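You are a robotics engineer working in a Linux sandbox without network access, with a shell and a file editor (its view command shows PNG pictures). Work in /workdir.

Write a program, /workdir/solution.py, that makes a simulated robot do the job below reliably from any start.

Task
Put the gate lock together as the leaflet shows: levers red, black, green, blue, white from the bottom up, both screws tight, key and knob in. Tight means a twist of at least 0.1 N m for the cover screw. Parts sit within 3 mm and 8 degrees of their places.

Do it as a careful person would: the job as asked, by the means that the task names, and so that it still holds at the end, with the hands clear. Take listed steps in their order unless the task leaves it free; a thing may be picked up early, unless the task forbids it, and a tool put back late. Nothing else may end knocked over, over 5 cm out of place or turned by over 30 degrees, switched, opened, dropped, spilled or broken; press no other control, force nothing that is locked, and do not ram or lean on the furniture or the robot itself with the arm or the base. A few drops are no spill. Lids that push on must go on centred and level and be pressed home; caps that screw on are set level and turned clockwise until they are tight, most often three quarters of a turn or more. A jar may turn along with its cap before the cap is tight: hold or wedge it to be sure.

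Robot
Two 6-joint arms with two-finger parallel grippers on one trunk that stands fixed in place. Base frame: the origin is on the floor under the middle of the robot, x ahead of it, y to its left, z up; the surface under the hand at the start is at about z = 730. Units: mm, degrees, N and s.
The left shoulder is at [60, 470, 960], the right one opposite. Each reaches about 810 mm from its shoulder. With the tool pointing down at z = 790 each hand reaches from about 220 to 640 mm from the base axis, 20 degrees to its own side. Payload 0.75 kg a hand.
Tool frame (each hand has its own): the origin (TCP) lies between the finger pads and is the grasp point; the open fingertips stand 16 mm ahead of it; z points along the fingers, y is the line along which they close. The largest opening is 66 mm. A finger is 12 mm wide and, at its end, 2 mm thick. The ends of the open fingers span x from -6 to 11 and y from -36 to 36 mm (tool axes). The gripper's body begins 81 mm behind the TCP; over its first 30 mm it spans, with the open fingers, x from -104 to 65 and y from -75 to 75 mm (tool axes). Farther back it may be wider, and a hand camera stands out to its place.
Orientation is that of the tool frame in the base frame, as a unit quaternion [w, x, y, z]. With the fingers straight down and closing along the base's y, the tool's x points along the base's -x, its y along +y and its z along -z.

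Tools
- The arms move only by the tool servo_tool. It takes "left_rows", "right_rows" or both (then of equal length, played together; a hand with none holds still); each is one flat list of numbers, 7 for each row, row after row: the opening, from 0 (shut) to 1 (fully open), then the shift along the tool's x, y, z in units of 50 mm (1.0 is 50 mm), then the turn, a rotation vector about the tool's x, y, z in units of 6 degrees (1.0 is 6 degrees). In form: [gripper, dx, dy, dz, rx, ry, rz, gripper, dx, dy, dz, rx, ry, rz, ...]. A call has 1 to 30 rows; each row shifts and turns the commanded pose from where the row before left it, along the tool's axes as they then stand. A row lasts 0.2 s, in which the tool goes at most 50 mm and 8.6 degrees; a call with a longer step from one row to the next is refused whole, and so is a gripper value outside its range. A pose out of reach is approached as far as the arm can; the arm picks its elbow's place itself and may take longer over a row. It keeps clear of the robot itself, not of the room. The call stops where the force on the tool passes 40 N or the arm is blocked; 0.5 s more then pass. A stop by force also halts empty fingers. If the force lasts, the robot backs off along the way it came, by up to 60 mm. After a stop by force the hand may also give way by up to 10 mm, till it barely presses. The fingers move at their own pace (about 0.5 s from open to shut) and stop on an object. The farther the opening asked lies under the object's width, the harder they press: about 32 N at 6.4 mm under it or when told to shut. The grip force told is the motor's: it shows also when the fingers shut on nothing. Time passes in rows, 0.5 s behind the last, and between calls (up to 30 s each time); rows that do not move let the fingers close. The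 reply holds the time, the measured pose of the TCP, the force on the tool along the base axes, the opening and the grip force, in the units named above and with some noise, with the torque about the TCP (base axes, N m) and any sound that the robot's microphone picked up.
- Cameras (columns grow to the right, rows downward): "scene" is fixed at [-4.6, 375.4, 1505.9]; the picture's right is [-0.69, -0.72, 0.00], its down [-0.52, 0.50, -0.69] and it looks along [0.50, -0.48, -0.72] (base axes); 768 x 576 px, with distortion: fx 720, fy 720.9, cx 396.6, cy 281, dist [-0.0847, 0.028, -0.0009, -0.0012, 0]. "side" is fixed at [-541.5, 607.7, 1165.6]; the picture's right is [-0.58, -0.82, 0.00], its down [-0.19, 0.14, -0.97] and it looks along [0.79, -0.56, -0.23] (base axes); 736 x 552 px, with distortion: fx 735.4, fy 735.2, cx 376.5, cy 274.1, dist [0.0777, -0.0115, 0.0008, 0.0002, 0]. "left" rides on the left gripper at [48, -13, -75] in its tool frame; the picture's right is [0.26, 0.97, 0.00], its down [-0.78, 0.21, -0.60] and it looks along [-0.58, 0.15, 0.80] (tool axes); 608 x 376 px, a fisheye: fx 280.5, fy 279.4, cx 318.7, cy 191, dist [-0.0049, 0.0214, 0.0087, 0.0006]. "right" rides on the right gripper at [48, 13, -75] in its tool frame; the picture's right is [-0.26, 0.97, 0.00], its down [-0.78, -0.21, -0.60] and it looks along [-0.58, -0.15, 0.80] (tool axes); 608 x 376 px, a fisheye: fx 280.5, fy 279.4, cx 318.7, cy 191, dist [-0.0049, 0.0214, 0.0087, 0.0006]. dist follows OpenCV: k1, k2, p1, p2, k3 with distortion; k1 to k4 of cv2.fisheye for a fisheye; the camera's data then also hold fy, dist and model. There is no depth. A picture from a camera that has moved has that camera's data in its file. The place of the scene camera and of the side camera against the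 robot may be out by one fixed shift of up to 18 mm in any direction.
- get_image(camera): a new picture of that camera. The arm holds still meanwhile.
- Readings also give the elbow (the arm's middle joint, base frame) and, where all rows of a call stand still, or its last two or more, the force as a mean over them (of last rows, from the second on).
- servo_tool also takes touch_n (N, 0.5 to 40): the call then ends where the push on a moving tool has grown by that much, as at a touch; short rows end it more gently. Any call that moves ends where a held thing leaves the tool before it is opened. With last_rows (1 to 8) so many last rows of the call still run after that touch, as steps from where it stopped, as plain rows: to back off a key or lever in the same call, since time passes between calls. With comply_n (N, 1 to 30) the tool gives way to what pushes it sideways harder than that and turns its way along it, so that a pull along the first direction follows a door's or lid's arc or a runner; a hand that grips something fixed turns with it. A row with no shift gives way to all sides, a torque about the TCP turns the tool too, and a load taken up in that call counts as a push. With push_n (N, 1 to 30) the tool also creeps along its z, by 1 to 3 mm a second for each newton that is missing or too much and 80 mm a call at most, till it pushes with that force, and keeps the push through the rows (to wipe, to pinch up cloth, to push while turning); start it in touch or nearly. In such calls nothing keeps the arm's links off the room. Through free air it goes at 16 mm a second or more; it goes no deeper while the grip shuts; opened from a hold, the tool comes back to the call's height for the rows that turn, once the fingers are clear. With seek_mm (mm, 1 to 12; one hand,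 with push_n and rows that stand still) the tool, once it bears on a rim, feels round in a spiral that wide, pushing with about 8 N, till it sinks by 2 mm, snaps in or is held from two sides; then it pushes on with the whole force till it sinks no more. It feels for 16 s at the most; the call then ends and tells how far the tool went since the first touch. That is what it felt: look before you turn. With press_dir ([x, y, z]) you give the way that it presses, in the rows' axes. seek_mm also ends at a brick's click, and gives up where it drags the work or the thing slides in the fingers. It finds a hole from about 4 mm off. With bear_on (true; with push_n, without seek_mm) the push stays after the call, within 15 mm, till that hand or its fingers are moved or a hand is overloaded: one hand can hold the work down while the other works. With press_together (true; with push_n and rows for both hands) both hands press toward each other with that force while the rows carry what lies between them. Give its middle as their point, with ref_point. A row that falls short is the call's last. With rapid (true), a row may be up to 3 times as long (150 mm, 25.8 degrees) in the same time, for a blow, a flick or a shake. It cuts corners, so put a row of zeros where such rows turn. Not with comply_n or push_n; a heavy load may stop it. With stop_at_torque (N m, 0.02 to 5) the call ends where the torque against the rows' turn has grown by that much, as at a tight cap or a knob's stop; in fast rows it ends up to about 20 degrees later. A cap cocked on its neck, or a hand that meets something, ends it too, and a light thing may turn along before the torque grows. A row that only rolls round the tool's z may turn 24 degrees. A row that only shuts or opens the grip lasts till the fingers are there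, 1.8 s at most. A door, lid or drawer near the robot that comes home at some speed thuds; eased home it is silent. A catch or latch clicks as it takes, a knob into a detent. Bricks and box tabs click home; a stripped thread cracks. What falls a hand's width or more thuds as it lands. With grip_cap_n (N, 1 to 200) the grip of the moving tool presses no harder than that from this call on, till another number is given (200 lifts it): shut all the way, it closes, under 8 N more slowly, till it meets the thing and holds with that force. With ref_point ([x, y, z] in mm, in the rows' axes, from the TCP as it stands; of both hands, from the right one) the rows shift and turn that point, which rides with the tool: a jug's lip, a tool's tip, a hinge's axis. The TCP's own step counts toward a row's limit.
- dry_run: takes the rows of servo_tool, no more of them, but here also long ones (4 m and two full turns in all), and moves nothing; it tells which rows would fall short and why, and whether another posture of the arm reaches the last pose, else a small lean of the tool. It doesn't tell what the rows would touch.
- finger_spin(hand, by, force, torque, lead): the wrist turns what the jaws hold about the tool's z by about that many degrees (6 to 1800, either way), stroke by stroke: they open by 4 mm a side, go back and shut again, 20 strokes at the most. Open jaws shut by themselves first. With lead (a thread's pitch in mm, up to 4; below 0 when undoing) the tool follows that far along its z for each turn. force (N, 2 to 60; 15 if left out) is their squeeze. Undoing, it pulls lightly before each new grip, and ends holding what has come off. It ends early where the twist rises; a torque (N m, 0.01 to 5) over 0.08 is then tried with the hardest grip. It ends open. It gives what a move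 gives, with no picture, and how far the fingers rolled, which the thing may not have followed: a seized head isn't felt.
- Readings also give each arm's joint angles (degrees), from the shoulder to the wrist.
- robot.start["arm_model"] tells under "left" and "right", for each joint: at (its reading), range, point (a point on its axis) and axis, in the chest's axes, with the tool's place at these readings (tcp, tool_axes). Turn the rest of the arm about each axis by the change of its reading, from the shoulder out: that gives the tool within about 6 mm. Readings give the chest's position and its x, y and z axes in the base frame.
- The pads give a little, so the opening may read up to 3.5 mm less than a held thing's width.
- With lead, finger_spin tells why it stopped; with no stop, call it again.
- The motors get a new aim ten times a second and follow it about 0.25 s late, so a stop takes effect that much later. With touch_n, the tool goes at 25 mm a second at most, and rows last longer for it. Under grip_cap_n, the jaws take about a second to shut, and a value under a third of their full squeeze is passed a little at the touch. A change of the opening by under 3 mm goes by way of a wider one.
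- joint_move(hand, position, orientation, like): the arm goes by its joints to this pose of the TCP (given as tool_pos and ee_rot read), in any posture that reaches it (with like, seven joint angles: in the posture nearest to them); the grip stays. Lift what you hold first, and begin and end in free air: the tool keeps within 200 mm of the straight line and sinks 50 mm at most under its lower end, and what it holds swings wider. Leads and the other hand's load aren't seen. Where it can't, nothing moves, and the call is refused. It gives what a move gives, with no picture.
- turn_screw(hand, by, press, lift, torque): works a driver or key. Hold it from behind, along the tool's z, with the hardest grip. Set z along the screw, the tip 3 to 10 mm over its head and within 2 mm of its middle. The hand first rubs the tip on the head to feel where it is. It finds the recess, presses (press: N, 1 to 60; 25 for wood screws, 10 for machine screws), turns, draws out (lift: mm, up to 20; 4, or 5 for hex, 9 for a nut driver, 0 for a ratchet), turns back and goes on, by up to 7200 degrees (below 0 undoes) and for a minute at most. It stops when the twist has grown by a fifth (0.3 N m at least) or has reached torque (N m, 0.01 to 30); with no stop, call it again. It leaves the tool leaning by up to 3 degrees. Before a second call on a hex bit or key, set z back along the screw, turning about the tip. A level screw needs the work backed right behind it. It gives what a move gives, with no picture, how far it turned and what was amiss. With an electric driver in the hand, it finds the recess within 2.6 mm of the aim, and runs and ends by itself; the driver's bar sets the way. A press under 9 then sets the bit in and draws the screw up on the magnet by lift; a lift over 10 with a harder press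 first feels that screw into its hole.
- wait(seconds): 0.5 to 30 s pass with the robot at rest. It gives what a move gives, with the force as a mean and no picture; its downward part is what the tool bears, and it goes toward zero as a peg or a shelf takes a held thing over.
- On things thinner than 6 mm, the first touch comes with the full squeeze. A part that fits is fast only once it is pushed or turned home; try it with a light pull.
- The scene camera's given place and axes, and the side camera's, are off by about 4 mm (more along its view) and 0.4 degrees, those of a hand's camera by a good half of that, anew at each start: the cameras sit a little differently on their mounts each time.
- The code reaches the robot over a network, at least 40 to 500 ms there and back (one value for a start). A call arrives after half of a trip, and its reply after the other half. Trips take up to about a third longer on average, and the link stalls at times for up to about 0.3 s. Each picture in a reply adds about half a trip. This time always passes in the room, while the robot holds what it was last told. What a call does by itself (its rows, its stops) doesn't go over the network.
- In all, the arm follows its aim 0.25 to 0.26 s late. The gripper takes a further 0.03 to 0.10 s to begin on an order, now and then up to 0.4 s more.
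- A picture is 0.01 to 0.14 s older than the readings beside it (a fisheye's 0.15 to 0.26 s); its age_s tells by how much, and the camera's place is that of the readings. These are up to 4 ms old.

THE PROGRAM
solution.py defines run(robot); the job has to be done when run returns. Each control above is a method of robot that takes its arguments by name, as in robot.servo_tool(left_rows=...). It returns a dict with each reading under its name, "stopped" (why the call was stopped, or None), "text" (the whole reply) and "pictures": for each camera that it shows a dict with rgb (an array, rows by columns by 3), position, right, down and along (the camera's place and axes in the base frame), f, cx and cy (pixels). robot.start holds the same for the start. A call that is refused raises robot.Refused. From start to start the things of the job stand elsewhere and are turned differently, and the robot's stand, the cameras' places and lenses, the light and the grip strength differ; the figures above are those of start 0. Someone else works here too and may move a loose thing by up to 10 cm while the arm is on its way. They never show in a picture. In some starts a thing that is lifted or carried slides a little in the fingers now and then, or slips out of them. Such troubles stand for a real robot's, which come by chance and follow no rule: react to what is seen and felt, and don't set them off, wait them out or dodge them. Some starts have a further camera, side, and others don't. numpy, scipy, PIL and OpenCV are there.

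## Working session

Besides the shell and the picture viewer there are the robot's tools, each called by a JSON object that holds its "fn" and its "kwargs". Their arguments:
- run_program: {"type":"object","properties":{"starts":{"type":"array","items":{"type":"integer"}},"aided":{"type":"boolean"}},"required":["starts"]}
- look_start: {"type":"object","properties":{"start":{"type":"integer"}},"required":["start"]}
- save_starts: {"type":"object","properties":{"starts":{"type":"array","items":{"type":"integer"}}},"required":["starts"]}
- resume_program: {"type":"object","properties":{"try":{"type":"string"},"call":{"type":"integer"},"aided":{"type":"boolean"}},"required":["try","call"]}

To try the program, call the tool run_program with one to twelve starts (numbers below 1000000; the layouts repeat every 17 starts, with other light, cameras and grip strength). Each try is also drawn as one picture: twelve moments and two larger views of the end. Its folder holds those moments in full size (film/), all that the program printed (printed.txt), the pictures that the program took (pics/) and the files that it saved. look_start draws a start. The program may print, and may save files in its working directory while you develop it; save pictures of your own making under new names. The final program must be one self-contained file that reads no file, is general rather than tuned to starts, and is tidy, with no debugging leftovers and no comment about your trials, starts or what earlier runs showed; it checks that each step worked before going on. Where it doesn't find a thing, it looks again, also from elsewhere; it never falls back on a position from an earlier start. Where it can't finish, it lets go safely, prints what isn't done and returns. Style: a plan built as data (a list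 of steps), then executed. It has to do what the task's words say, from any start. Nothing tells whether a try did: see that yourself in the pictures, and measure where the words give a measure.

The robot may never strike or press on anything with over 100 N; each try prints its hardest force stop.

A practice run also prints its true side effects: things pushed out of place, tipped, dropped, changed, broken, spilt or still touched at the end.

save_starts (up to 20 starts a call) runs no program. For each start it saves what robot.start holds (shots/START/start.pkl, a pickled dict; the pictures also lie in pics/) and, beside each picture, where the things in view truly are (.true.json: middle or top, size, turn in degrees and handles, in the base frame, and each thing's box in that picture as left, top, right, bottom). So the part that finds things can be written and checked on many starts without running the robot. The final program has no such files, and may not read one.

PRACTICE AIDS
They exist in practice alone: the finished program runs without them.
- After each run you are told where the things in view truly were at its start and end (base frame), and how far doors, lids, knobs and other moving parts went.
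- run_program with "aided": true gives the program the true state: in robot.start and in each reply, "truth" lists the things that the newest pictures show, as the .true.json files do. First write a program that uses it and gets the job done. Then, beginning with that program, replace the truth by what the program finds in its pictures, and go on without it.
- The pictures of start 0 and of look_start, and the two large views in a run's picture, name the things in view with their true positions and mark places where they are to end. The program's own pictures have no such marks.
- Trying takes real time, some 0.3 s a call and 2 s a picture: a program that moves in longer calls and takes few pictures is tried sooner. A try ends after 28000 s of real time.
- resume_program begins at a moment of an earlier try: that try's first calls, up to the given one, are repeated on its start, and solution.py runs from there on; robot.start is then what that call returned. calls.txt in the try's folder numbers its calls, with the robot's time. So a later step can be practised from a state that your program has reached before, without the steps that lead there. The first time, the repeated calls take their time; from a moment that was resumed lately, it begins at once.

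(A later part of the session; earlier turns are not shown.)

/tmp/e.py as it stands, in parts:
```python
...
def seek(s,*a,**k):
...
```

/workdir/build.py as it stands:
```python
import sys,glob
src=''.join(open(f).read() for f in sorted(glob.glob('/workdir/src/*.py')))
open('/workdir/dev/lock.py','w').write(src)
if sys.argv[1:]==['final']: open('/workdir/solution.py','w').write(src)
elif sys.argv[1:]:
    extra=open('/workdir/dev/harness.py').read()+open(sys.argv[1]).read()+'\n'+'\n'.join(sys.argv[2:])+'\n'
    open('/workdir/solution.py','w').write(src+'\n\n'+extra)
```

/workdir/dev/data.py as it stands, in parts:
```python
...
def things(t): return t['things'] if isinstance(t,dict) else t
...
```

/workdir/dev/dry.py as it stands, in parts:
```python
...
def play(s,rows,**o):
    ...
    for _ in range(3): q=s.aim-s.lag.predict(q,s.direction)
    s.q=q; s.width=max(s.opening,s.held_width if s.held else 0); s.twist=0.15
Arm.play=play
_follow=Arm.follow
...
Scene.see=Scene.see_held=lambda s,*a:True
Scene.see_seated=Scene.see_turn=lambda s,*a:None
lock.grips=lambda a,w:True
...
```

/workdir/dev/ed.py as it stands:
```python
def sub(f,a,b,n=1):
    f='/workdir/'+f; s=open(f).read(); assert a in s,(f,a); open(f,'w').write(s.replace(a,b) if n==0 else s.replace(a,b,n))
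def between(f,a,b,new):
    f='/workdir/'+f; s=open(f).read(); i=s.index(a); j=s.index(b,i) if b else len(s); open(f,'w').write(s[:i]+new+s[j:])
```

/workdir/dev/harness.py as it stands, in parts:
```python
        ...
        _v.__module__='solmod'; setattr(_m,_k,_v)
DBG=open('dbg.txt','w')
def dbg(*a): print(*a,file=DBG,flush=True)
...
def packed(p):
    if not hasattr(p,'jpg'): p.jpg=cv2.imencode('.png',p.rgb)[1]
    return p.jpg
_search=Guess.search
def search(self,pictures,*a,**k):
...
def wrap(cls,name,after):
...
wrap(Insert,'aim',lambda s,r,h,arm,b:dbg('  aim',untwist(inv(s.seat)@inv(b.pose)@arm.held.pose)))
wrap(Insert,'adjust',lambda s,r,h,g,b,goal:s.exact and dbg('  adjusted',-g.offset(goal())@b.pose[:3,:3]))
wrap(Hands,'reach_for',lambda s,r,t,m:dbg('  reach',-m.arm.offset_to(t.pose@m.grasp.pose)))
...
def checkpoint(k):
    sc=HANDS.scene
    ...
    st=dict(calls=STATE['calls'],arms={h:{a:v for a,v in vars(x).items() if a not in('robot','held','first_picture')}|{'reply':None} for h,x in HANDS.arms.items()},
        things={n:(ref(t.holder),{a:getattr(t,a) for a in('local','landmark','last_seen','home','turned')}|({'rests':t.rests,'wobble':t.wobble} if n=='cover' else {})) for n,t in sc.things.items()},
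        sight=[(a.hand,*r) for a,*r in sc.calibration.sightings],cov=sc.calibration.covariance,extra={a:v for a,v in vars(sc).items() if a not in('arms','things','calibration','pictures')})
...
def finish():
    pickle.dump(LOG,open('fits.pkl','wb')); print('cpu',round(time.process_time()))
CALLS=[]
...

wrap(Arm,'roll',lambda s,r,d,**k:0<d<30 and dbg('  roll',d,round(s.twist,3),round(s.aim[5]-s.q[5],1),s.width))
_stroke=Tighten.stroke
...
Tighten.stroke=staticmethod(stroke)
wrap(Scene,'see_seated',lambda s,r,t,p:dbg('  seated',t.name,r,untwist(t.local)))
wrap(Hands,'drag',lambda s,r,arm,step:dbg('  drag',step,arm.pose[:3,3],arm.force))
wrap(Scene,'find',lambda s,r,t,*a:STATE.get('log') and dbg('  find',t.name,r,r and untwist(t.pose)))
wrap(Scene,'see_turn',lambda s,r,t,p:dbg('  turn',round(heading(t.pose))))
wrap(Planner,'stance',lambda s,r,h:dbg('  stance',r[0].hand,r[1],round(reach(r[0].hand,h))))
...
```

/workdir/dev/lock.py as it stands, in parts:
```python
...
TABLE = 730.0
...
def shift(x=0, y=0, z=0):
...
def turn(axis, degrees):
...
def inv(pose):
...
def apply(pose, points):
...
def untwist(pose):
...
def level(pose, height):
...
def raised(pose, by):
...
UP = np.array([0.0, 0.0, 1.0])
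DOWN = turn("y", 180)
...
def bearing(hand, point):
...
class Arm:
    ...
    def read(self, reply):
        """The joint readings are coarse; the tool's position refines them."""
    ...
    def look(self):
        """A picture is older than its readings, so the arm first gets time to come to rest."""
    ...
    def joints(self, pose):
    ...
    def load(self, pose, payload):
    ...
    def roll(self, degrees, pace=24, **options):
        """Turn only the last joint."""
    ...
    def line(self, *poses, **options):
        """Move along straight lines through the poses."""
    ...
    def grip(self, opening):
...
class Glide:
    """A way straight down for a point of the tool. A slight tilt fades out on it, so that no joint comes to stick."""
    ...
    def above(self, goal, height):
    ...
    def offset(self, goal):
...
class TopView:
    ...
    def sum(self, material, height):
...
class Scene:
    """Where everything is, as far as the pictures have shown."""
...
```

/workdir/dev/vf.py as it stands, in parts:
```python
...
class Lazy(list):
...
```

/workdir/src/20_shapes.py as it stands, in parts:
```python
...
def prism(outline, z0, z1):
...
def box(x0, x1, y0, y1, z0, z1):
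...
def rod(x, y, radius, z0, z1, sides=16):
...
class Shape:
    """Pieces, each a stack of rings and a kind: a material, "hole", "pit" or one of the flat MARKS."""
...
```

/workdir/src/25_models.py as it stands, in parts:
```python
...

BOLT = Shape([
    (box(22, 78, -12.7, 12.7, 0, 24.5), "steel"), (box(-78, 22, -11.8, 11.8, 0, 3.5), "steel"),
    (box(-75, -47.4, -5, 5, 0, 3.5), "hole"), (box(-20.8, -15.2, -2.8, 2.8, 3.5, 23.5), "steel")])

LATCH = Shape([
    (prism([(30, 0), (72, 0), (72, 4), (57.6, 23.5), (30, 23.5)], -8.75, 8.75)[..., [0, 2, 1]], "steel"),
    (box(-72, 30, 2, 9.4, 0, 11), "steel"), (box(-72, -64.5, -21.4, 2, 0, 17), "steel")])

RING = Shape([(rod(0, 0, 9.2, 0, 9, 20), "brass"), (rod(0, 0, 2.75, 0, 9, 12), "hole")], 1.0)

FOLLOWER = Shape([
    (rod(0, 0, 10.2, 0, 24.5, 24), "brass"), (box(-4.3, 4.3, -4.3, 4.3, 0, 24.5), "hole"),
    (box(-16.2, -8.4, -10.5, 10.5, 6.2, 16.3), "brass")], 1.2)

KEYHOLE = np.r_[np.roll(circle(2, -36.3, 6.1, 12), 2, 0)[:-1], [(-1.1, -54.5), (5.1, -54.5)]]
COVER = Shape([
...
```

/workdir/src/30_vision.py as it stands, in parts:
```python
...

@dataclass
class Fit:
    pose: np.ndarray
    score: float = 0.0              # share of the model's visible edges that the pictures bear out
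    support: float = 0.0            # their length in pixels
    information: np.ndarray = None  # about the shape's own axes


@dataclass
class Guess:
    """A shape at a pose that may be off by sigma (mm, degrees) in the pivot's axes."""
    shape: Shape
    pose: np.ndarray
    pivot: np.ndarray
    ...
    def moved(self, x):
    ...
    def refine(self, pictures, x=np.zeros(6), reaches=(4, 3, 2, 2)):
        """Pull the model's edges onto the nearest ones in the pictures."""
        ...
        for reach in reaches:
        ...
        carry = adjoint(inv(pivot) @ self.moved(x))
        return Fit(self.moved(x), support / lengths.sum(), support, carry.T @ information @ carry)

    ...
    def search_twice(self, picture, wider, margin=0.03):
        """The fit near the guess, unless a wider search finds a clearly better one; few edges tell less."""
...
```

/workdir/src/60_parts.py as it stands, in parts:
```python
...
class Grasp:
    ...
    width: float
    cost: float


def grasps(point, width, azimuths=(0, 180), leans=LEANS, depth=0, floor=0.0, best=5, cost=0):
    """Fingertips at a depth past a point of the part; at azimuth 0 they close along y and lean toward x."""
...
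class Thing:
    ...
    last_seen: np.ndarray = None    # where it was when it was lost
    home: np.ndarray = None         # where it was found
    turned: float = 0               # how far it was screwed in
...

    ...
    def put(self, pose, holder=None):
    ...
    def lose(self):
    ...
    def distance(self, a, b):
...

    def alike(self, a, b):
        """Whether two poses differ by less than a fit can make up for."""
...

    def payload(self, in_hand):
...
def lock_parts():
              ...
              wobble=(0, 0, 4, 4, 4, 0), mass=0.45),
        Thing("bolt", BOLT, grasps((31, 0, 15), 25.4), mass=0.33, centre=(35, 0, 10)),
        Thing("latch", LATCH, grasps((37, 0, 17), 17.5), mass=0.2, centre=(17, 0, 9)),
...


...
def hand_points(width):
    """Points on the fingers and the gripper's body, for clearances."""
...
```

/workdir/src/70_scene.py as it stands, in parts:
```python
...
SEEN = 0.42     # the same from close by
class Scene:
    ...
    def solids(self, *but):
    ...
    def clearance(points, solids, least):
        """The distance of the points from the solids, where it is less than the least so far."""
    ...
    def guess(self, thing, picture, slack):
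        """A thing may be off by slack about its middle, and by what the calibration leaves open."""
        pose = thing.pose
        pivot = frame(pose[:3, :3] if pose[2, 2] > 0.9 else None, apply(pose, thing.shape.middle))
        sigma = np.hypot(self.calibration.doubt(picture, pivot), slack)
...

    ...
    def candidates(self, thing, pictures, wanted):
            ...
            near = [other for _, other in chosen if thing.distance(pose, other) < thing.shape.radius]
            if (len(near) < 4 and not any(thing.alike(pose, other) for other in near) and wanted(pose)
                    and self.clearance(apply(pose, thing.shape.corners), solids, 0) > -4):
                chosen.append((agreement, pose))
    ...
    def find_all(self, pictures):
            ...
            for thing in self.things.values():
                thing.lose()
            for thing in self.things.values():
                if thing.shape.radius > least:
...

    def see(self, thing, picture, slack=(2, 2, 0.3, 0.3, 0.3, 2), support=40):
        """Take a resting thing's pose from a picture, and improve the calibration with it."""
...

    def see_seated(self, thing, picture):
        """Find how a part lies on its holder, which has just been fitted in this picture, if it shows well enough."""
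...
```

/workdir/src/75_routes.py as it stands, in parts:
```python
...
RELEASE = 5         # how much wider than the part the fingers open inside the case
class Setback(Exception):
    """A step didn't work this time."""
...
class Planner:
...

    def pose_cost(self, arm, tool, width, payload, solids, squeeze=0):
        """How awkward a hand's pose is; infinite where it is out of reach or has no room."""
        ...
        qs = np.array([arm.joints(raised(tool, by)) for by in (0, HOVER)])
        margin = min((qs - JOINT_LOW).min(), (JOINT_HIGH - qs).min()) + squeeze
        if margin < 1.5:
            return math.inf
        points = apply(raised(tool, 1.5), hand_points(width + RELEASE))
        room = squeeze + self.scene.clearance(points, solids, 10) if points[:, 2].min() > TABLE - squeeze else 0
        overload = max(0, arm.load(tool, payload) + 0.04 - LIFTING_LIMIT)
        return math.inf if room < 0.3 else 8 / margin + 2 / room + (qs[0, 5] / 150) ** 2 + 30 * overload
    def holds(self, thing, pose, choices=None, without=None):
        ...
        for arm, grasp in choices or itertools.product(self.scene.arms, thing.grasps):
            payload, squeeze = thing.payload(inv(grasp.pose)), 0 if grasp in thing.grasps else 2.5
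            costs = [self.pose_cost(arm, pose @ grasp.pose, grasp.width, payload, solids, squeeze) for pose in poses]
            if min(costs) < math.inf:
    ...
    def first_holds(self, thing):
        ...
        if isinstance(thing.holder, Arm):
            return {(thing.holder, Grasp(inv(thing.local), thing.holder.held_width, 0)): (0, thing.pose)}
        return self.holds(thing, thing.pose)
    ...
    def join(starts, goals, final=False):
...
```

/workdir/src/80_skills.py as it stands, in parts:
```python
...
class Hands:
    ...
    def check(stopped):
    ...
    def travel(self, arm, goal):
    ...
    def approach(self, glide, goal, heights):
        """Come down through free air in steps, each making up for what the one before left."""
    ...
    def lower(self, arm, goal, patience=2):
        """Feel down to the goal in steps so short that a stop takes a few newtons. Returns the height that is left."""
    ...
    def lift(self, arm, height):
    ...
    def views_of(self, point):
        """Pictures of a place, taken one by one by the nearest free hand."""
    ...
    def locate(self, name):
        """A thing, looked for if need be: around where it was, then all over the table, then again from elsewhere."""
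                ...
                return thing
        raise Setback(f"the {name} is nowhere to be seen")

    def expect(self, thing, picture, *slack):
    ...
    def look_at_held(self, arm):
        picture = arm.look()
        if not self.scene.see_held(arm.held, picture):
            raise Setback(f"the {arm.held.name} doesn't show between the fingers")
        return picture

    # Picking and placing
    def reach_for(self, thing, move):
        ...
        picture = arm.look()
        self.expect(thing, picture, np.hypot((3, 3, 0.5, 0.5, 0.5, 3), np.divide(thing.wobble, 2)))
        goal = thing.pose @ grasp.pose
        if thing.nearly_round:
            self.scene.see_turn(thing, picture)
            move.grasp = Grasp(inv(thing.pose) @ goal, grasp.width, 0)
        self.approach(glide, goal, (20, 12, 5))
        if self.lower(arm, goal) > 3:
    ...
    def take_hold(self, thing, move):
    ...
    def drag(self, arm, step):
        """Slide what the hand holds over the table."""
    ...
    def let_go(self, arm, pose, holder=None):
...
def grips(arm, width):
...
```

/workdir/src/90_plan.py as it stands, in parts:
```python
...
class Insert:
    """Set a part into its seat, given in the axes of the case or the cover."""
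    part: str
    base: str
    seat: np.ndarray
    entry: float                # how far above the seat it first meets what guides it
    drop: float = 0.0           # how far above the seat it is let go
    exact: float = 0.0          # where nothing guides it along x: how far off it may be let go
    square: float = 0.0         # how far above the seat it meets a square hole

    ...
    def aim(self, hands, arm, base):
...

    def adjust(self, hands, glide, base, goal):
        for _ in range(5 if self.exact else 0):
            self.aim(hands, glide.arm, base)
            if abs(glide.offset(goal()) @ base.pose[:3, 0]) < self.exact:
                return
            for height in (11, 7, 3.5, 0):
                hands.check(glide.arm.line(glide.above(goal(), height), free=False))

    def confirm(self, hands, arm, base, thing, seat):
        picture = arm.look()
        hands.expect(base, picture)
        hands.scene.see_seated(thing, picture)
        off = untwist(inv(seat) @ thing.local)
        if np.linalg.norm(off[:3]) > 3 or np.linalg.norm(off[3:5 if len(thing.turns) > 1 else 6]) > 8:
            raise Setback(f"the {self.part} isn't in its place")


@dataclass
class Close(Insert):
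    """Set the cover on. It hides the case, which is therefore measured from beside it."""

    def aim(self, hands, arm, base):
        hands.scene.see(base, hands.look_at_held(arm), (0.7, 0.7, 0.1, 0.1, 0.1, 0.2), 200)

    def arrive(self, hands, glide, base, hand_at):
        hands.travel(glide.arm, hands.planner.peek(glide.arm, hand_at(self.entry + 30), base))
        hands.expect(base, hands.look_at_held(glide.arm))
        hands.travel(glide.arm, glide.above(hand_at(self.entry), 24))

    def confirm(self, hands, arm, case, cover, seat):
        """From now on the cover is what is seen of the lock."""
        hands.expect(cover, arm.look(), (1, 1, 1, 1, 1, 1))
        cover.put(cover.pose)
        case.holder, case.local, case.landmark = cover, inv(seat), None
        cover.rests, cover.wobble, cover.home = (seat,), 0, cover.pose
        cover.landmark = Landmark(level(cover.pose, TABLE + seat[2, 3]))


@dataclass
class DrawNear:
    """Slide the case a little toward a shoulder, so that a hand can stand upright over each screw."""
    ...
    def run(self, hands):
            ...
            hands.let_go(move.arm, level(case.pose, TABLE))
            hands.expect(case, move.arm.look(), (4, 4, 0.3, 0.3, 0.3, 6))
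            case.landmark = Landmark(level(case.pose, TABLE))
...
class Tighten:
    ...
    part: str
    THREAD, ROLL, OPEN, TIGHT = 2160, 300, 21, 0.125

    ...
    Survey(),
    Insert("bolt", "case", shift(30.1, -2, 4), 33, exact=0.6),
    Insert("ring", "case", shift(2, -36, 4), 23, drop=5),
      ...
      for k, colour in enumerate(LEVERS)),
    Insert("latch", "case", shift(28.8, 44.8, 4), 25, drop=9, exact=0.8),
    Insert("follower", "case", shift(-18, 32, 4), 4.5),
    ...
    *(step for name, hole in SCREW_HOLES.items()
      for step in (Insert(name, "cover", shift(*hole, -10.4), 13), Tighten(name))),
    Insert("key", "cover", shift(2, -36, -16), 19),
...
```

```bash
cd /workdir; cp -r src dev/src_bak1; cat > dev/e1.py <<'EOF'
from ed import *
M='src/25_models.py'
between(M,'BOLT = Shape','KEYHOLE','''BOLT = Shape([
    (box(22.2, 77.4, -12.5, 12.5, 0, 24.1), "steel"), (box(-78, 22.2, -11.6, 11.6, 0, 3.3), "steel"),
    (box(-74.4, -47.4, -5, 5, 0, 3.3), "hole"), (box(-20.6, -15.6, -2.8, 2.8, 3.3, 23.5), "steel")])

LATCH = Shape([
    (prism([(30.4, 0), (72, 0), (72, 4), (57.6, 23.9), (30.4, 23.9)], -8.75, 8.75)[..., [0, 2, 1]], "steel"),
    (box(-72.2, 30.4, 2, 9.2, 0, 11.2), "steel"), (box(-72.2, -64.3, -21.4, 2, 0, 17), "steel")])

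RING = Shape([(rod(0, 0, 9.2, 0, 8.6, 20), "brass"), (rod(0, 0, 2.75, 0, 8.6, 12), "hole")], 1.0)

FOLLOWER = Shape([
    (rod(0, 0, 10.2, 0, 24.2, 24), "brass"), (box(-4.3, 4.3, -4.3, 4.3, 0, 24.2), "hole"),
    (box(-16.05, -8.4, -10.95, 10.95, 5.75, 16.45), "brass")], 1.2)

''')
P='src/60_parts.py'
sub(P,'grasps((31, 0, 15), 25.4)','grasps((31, 0, 15), 25)')
sub(P,'''    cost: float

''','''    cost: float = 0
    leeway: float = 0   # how much of the usual margins may be given up

''')
sub(P,'''    home: np.ndarray = None ''','''    misses: list = field(default_factory=list)      # the poses where a close look didn't bear it out
    home: np.ndarray = None ''')
sub(P,'''    def alike(self''','''    def ruled_out(self, pose):
        return sum(self.distance(pose, miss) < 10 for miss in self.misses) > 1

    def alike(self''')
S='src/70_scene.py'
sub(S,'''        pose = thing.pose
        pivot''','''        pose = thing.pose if thing.landmark is None else level(thing.pose, thing.landmark.pose[2, 3])
        pivot''')
sub(S,'''and wanted(pose)
                    and self.clearance''','''and wanted(pose)
                    and not thing.ruled_out(pose) and self.clearance''')
sub(S,'slack=(2, 2, 0.3, 0.3, 0.3, 2)','slack=(2, 2, 0.6, 0.3, 0.3, 2)')
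between(S,'    def see_seated',None,'''    def see_seated(self, thing, picture, seat):
        """Find how a part lies on its holder, which has just been fitted in this picture."""
        pose = thing.holder.pose @ seat
        fit = Guess(thing.shape, pose, pose @ shift(*thing.shape.middle), (2.5, 1, 0.3, 0.3, 0.3, 2),
                    self.solids(thing)).search_twice(picture, (3, 3, 4, 5, 5, 6), 0.12)
        if fit.score < SEEN or fit.support < 25:
            return False
        thing.put(fit.pose, thing.holder)
        if thing.nearly_round:
            self.see_turn(thing, picture)
        return True

    def see_turn(self, thing, picture, within=180):
        """Find how a nearly round part is turned about its own axis."""
        within = min(within, 180 // len(thing.turns))
        poses = [thing.pose @ turn("z", degrees) for degrees in sorted(range(-within, within, 9), key=abs)]
        fits = [Guess(thing.shape, pose, pose @ shift(*thing.centre), (0.3, 0.3, 0.3, 1, 1, 6),
                      self.solids(thing)).refine([picture], reaches=(3, 2, 2)) for pose in poses]
        fits[0].support += 2
        thing.put(max(fits, key=lambda fit: fit.support - 0.2 * fit.length).pose, thing.holder)
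        if thing.holder is picture.arm:
            picture.arm.as_gripped = thing.local
''')
V='src/30_vision.py'
between(V,'@dataclass\nclass Fit','@dataclass\nclass Guess','''@dataclass
class Fit:
    pose: np.ndarray
    length: float = 1.0             # of the model's visible edges, in pixels
    support: float = 0.0            # the part of that length which the pictures bear out
    information: np.ndarray = None  # about the shape's own axes

    @property
    def score(self):
        return self.support / self.length


''')
sub(V,'Fit(self.moved(x), support / lengths.sum(), support,','Fit(self.moved(x), lengths.sum(), support,')
R='src/75_routes.py'
sub(R,'''payload, squeeze = thing.payload(inv(grasp.pose)), 0 if grasp in thing.grasps else 2.5
            costs = [self.pose_cost(arm, pose @ grasp.pose, grasp.width, payload, solids, squeeze) for pose in poses]''',
'''payload = thing.payload(inv(grasp.pose))
            costs = [self.pose_cost(arm, pose @ grasp.pose, grasp, payload, solids) for pose in poses]''')
sub(R,'def pose_cost(self, arm, tool, width, payload, solids, squeeze=0):','def pose_cost(self, arm, tool, grasp, payload, solids):')
sub(R,'.min()) + squeeze','.min()) + grasp.leeway')
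sub(R,'''        points = apply(raised(tool, 1.5), hand_points(width + RELEASE))
        room = squeeze + self.scene.clearance(points, solids, 10) if points[:, 2].min() > TABLE - squeeze else 0
''','''        points = apply(raised(tool, 1.5), hand_points(grasp.width + RELEASE))
        if points[:, 2].min() < TABLE - grasp.leeway:
            return math.inf
        room = grasp.leeway + self.scene.clearance(points, solids, 10)
''')
sub(R,'Grasp(inv(thing.local), thing.holder.held_width, 0)','Grasp(inv(thing.local), thing.holder.held_width, leeway=2.5)')
K='src/80_skills.py'
sub(K,'''            thing.lose()
            raise Setback(f"the {thing.name} isn't where it was")''','''            thing.misses.append(thing.pose)
            thing.lose()
            raise Setback(f"the {thing.name} isn't where it was")''')
sub(K,'np.hypot((3, 3, 0.5, 0.5, 0.5, 3)','np.hypot((3, 3, 0.7, 0.4, 0.4, 3)')
sub(K,'Grasp(inv(thing.pose) @ goal, grasp.width, 0)','Grasp(inv(thing.pose) @ goal, grasp.width)')
sub(K,'''        if thing.nearly_round:
            self.scene.see_turn(thing, picture)

''','''        if thing.nearly_round:
            self.scene.see_turn(thing, picture, 45)

''')
L='src/90_plan.py'
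sub(L,'''    exact: float = 0.0          # where nothing guides it along x: how far off it may be let go
''','')
between(L,'    def adjust(self','@dataclass\nclass Close','''    def adjust(self, hands, glide, base, goal):
        """Nothing is left to do where the seat guides the part."""

    def in_place(self, off):
        return np.linalg.norm(off[:3]) < 3 and np.linalg.norm(off[3:]) < 8

    def confirm(self, hands, arm, base, thing, seat):
        """Look at the part from where the hand is and, unless it is seen to sit right, from elsewhere."""
        seen = False
        for picture in itertools.chain([arm.look()], hands.views_of(thing.pose[:3, 3])):
            if hands.scene.see(base, picture) and hands.scene.see_seated(thing, picture, seat):
                seen, off = True, untwist(inv(seat) @ thing.local)
                off[5] *= len(thing.turns) == 1
                if self.in_place(off):
                    return
        if seen:
            raise Setback(f"the {self.part} isn't in its place")


@dataclass
class Lay(Insert):
    """Set in a part that nothing guides along x. If it comes to lie off, it is slid along by its nose."""
    nose: tuple = ()
    exact: float = 0.0          # how far off it may be let go

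    def run(self, hands):
        base, thing = hands.locate(self.base), hands.scene.things[self.part]
        off = untwist(inv(self.seat) @ thing.local) if thing.holder is base else None
        if off is None or not self.in_place(off * (0, 1, 1, 1, 1, 1)):
            return super().run(hands)
        choices = itertools.product(hands.scene.arms, grasps(self.nose, thing.grasps[0].width))
        holds = hands.planner.holds(thing, thing.pose, choices)
        move = hands.planner.join(holds, holds)
        if move is None:
            raise Setback(f"the hands can't get at the {self.part}")
        hands.take_hold(thing, move)
        hands.drag(move.arm, -off[0] * base.pose[:3, 0])
        hands.let_go(move.arm, base.pose @ self.seat, base)
        self.confirm(hands, move.arm, base, thing, self.seat)
        base.fitted.append(thing)

    def adjust(self, hands, glide, base, goal):
        for _ in range(5):
            self.aim(hands, glide.arm, base)
            if abs(glide.offset(goal()) @ base.pose[:3, 0]) < self.exact:
                return
            for height in (11, 7, 3.5, 0):
                hands.check(glide.arm.line(glide.above(goal(), height), free=False))

    def in_place(self, off):
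        return super().in_place(off) and abs(off[0]) < self.exact + 0.9


''')
sub(L,'(0.7, 0.7, 0.1, 0.1, 0.1, 0.2)','(0.7, 0.7, 0.3, 0.15, 0.15, 0.2)')
sub(L,'(4, 4, 0.3, 0.3, 0.3, 6)','(4, 4, 0.6, 0.3, 0.3, 6)')
between(L,'    THREAD, ROLL','@dataclass\nclass Withdraw','''    THREAD, ROLL, OPEN, TIGHT = 2160, 315, 21, 0.12

    def __str__(self):
        return f"tighten the {self.part}"

    def run(self, hands):
        cover, screw = hands.locate("cover"), hands.scene.things[self.part]
        hole = (*self.hole, 2.6)
        arm, lean = hands.planner.stance(apply(cover.pose, hole))

        def stance(roll, aside):
            """The fingertips on the cover, with the screw so far aside from the wrist's axis."""
            head = apply(cover.pose, hole) + UP * lean / 10
            return (shift(*head) @ turn("z", bearing(arm.hand, head)) @ turn("y", -lean) @ DOWN
                    @ turn("z", roll) @ shift(-aside, 0, -16))

        def stroke(degrees, aside, height, **options):
            """Pinch the head, roll and let go. Returns why the roll fell short, or None."""
            hands.check(arm.roll(arm.joints(stance(-degrees / 2, aside))[5] - arm.q[5]))
            hands.expect(cover, arm.look())
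            goal = stance(-degrees / 2, aside)
            hands.approach(Glide(arm, goal), goal, (13, 8.5, 4.5))
            hands.lower(arm, raised(goal, height), 1)
            arm.grip(0)
            stopped = arm.roll(degrees, **options) if grips(arm, 11) else "missed"
            arm.grip(self.OPEN)
            hands.check(arm.line(raised(arm.pose, 17)))
            return stopped

        arm.opening = self.OPEN
        hands.travel(arm, raised(stance(0, 0), 25))
        while screw.turned < self.THREAD:
            screw.turned += self.ROLL / (2 if stroke(self.ROLL, 0, 2 - 5 * screw.turned / self.THREAD) else 1)
        tight = 0
        for _ in range(16):
            tight += "torque" in (stroke(60, 2.5, -4, pace=6, stop_at_torque=self.TIGHT) or "")
            if tight == 3:
                screw.local = shift(*self.hole, -16.9)
                return hands.lift(arm, 25)
        raise Setback(f"the {self.part} doesn't come tight")


''')
sub(L,'''    part: str
    THREAD''','''    part: str
    hole: tuple
    THREAD''')
sub(L,'Tighten(name)','Tighten(name, hole)')
sub(L,'Insert("bolt", "case", shift(30.1, -2, 4), 33, exact=0.6)','Lay("bolt", "case", shift(30.1, -2, 4), 33, nose=(69, 0, 14), exact=0.6)')
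sub(L,'Insert("latch", "case", shift(28.8, 44.8, 4), 25, drop=9, exact=0.8)','Lay("latch", "case", shift(28.8, 44.8, 4), 25, drop=9, nose=(65, 0, 5), exact=0.8)')
H='dev/harness.py'
sub(H,"wrap(Insert,'adjust',lambda s,r,h,g,b,goal:s.exact and dbg","wrap(Lay,'adjust',lambda s,r,h,g,b,goal:dbg")
between(H,"wrap(Arm,'roll'","wrap(Scene,'see_seated'","""wrap(Arm,'roll',lambda s,r,d,**k:d>50 and s.width<15 and dbg('  roll',d,k.get('stop_at_torque'),(r or '')[:60],round(s.twist,3),round(s.q[5]),s.width,s.force,[(x['centre'],x['yaw']) for x in ROBOT.last if x['name'] in('cover screw',) and x['centre'][2]>745]))
""")
sub(H,"lambda s,r,t,p:dbg('  seated',t.name,r,untwist(t.local))","lambda s,r,t,p,seat:dbg('  seated',t.name,r,untwist(inv(seat)@t.local))")
sub(H,"lambda s,r,t,p:dbg('  turn'","lambda s,r,t,p,*a:dbg('  turn'")
sub(H,"""    if not hasattr(p,'jpg'): p.jpg=cv2.imencode('.png',p.rgb)[1]
    return p.jpg""","""    if not hasattr(p,'jpg'):
        b=cv2.imencode('.png',p.rgb)[1].tobytes(); p.jpg=(PICS.tell(),len(b)); PICS.write(b); PICS.flush()
    return p.jpg""")
sub(H,"DBG=open('dbg.txt','w')","DBG=open('dbg.txt','w'); PICS=open('fitpics.bin','wb')")
sub(H,"('local','landmark','last_seen','home','turned')","('local','landmark','last_seen','home','turned','misses')")
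sub(H,"print('cpu',round(time.process_time()))","import resource; print('cpu',round(time.process_time()),'MB',resource.getrusage(resource.RUSAGE_SELF).ru_maxrss//1000)")
EOF
cd dev && python3 e1.py && cd .. && python3 build.py && cat dev/vf.py; grep -n "\.score *[+-]\?= " src/*; du -sh runs/045_start34/*
```

```text
"""view logged fits: vf.py run ids [scale] [radius]"""
from util import *
import sys,lock
TH={t.name:t.shape for t in lock_parts()}
def shp(n): return getattr(lock,n,None) or TH.get(n)
class FA: 
    def __init__(s,e): s.q=np.zeros(6); s.width=e['width']; s.e=e; s.mount=inv(e['tool'])@e['pose']; s.hand=e['hand']
    def true_pose(s,q): return s.e['tool']
def pic(e): return Picture(FA(e),dict(rgb=e['rgb'],f=280.5,fy=279.4,cx=318.7,cy=191.,dist=np.array([-0.0049,0.0214,0.0087,0.0006])))
class Lazy(list):
    def __getitem__(s,i):
        e=list.__getitem__(s,i)
        return e if e['rgb'].ndim==3 else dict(e,rgb=cv2.imdecode(e['rgb'],1))
def fits(run): return Lazy(pickle.load(open(sorted(glob.glob(f'/workdir/runs/{run}*/fits.pkl'))[-1],'rb')))
def show(e,scale=1,r=None,guess=False,plain=False):
    p=pic(e); im=cv2.resize(p.rgb,None,fx=scale,fy=scale,interpolation=cv2.INTER_CUBIC); sh=shp(e['name'])
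    if p.rgb.mean()<200: im=(255*(im/255.)**0.7).astype(np.uint8)
    sol=[(shp(n),T) for n,T in e['solids'] if shp(n)]+p.fingers()
    for T,col in ([(e['guess'],(255,0,0))] if guess else [])+([] if plain else [(e['fit'],(0,255,0))]):
        for u in p.outline(sh,T,sol)[1]:
            x,y=np.round((u+.5)*scale-.5).astype(int); im[y:y+1+(scale>2),x:x+1+(scale>2)]=col
    if r:
        x,y=(np.clip(p.project(apply(e['fit'],sh.middle)),0,(607,375))*scale).astype(int); R=int(r*scale)
        im=cv2.copyMakeBorder(im,R,R,R,R,cv2.BORDER_CONSTANT)[y:y+2*R,x:x+2*R].copy()
    cv2.putText(im,f"{e['name']} {e['score']:.2f}",(3,14),0,.5,(255,255,0),1); return im
if __name__=='__main__':
    L=fits(sys.argv[1]); ids=sys.argv[2].split(','); sc=float(sys.argv[3]) if len(sys.argv)>3 else 1; r=int(sys.argv[4]) if len(sys.argv)>4 else None
    ims=[show(L[int(i.strip('pg'))],sc,r,'g' in i,'p' in i) for i in ids]
    grid(ims,min(len(ims),max(1,1830//ims[0].shape[1])))
632K	runs/045_start34/calls.pkl
24K	runs/045_start34/calls.txt
4.0K	runs/045_start34/ck0.pkl
932K	runs/045_start34/ck1.pkl
948K	runs/045_start34/ck10.pkl
948K	runs/045_start34/ck11.pkl
948K	runs/045_start34/ck12.pkl
952K	runs/045_start34/ck13.pkl
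956K	runs/045_start34/ck14.pkl
956K	runs/045_start34/ck15.pkl
936K	runs/045_start34/ck2.pkl
936K	runs/045_start34/ck3.pkl
940K	runs/045_start34/ck4.pkl
940K	runs/045_start34/ck5.pkl
940K	runs/045_start34/ck6.pkl
944K	runs/045_start34/ck7.pkl
944K	runs/045_start34/ck8.pkl
948K	runs/045_start34/ck9.pkl
964K	runs/045_start34/ck99.pkl
52K	runs/045_start34/dbg.txt
3.1M	runs/045_start34/film
1.3M	runs/045_start34/film.png
36M	runs/045_start34/fits.pkl
44M	runs/045_start34/pics
4.0K	runs/045_start34/printed.txt
104K	runs/045_start34/solution.py
3.8M	runs/045_start34/start.pkl
```

```bash
cd /workdir/dev; cat > e2.py <<'EOF'
from ed import *
K='src/80_skills.py'
sub(K,'''            thing.misses.append(thing.pose)
''','')
sub(K,'''        picture = arm.look()
        self.expect(thing, picture, np.hypot((3, 3, 0.7, 0.4, 0.4, 3), np.divide(thing.wobble, 2)))
''','''        picture = arm.look()
        thing.misses.append(thing.pose)
        self.expect(thing, picture, np.hypot((3, 3, 0.7, 0.4, 0.4, 3), np.divide(thing.wobble, 2)))
        thing.misses.pop()
''')
sub(K,'''        raise Setback(f"the {name} is nowhere''','''        thing.misses.clear()
        raise Setback(f"the {name} is nowhere''')
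between('dev/vf.py','class Lazy','def show','''class Lazy(list):
    dir=None
    def __getitem__(s,i):
        e=list.__getitem__(s,i)
        if isinstance(e['rgb'],tuple):
            f=open(s.dir+'/fitpics.bin','rb'); f.seek(e['rgb'][0]); return dict(e,rgb=cv2.imdecode(np.frombuffer(f.read(e['rgb'][1]),np.uint8),1))
        return e if e['rgb'].ndim==3 else dict(e,rgb=cv2.imdecode(e['rgb'],1))
def fits(run):
    f=sorted(glob.glob(f'/workdir/runs/{run}*/fits.pkl'))[-1]; L=Lazy(pickle.load(open(f,'rb'))); L.dir=f[:-9]; return L
''')
sub('dev/dry.py',"Scene.see_seated=Scene.see_turn=lambda s,*a:None","Scene.see_turn=lambda s,*a:None; Scene.see_seated=lambda s,*a:True")
sub('dev/dry.py',"s.twist=0.15","s.twist=0.15\n    if 'stop_at_torque' in o: return 'torque'")
EOF
python3 e2.py; cd ..; python3 build.py; cd dev; export OMP_NUM_THREADS=1; (time python3 g4.py 0,1,2,3,4,5,6,7,8 0) > o1 2>&1 & (python3 g4.py 9,10,11,12,13,14,15,16 0 > o2 2>&1); wait; cat o1 o2
```

```text
0                 74
1                 57
2                 55
3                 59
4                 58
5                 57
6                 62
7                 71
8             fol!7    76

real	9m33.123s
user	8m34.227s
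sys	0m4.532s
9                 68
10                 63
11              rin!99   57
12                 61
13                 60
14                 60
15                 63
16                 73
```

```bash
cd /workdir; python3 build.py; cd dev; export OMP_NUM_THREADS=1; timeout 200 python3 dry.py 1 2>&1 | tail -5; cd ..; python3 build.py dev/x0.py
```

```text
1 bol:r10/2 rin:l21/3 red:l14/2 bla:l14/3 gre:l14/2 blu:l14/3 whi:l14/3>HIT-2 lat:r10/3 fol:l21/4 Dr:drag20 cov:r10/3 fir:r21/2 Ti:r2>HIT-2>HIT-3>HIT-4 sec:r7/1 Ti:r2>HIT-2>HIT-3>HIT-4 key:r28/2 kno:r28/1 Wi: {'calls': 460, 'rows': 1380, 'looks': 94} 9
```

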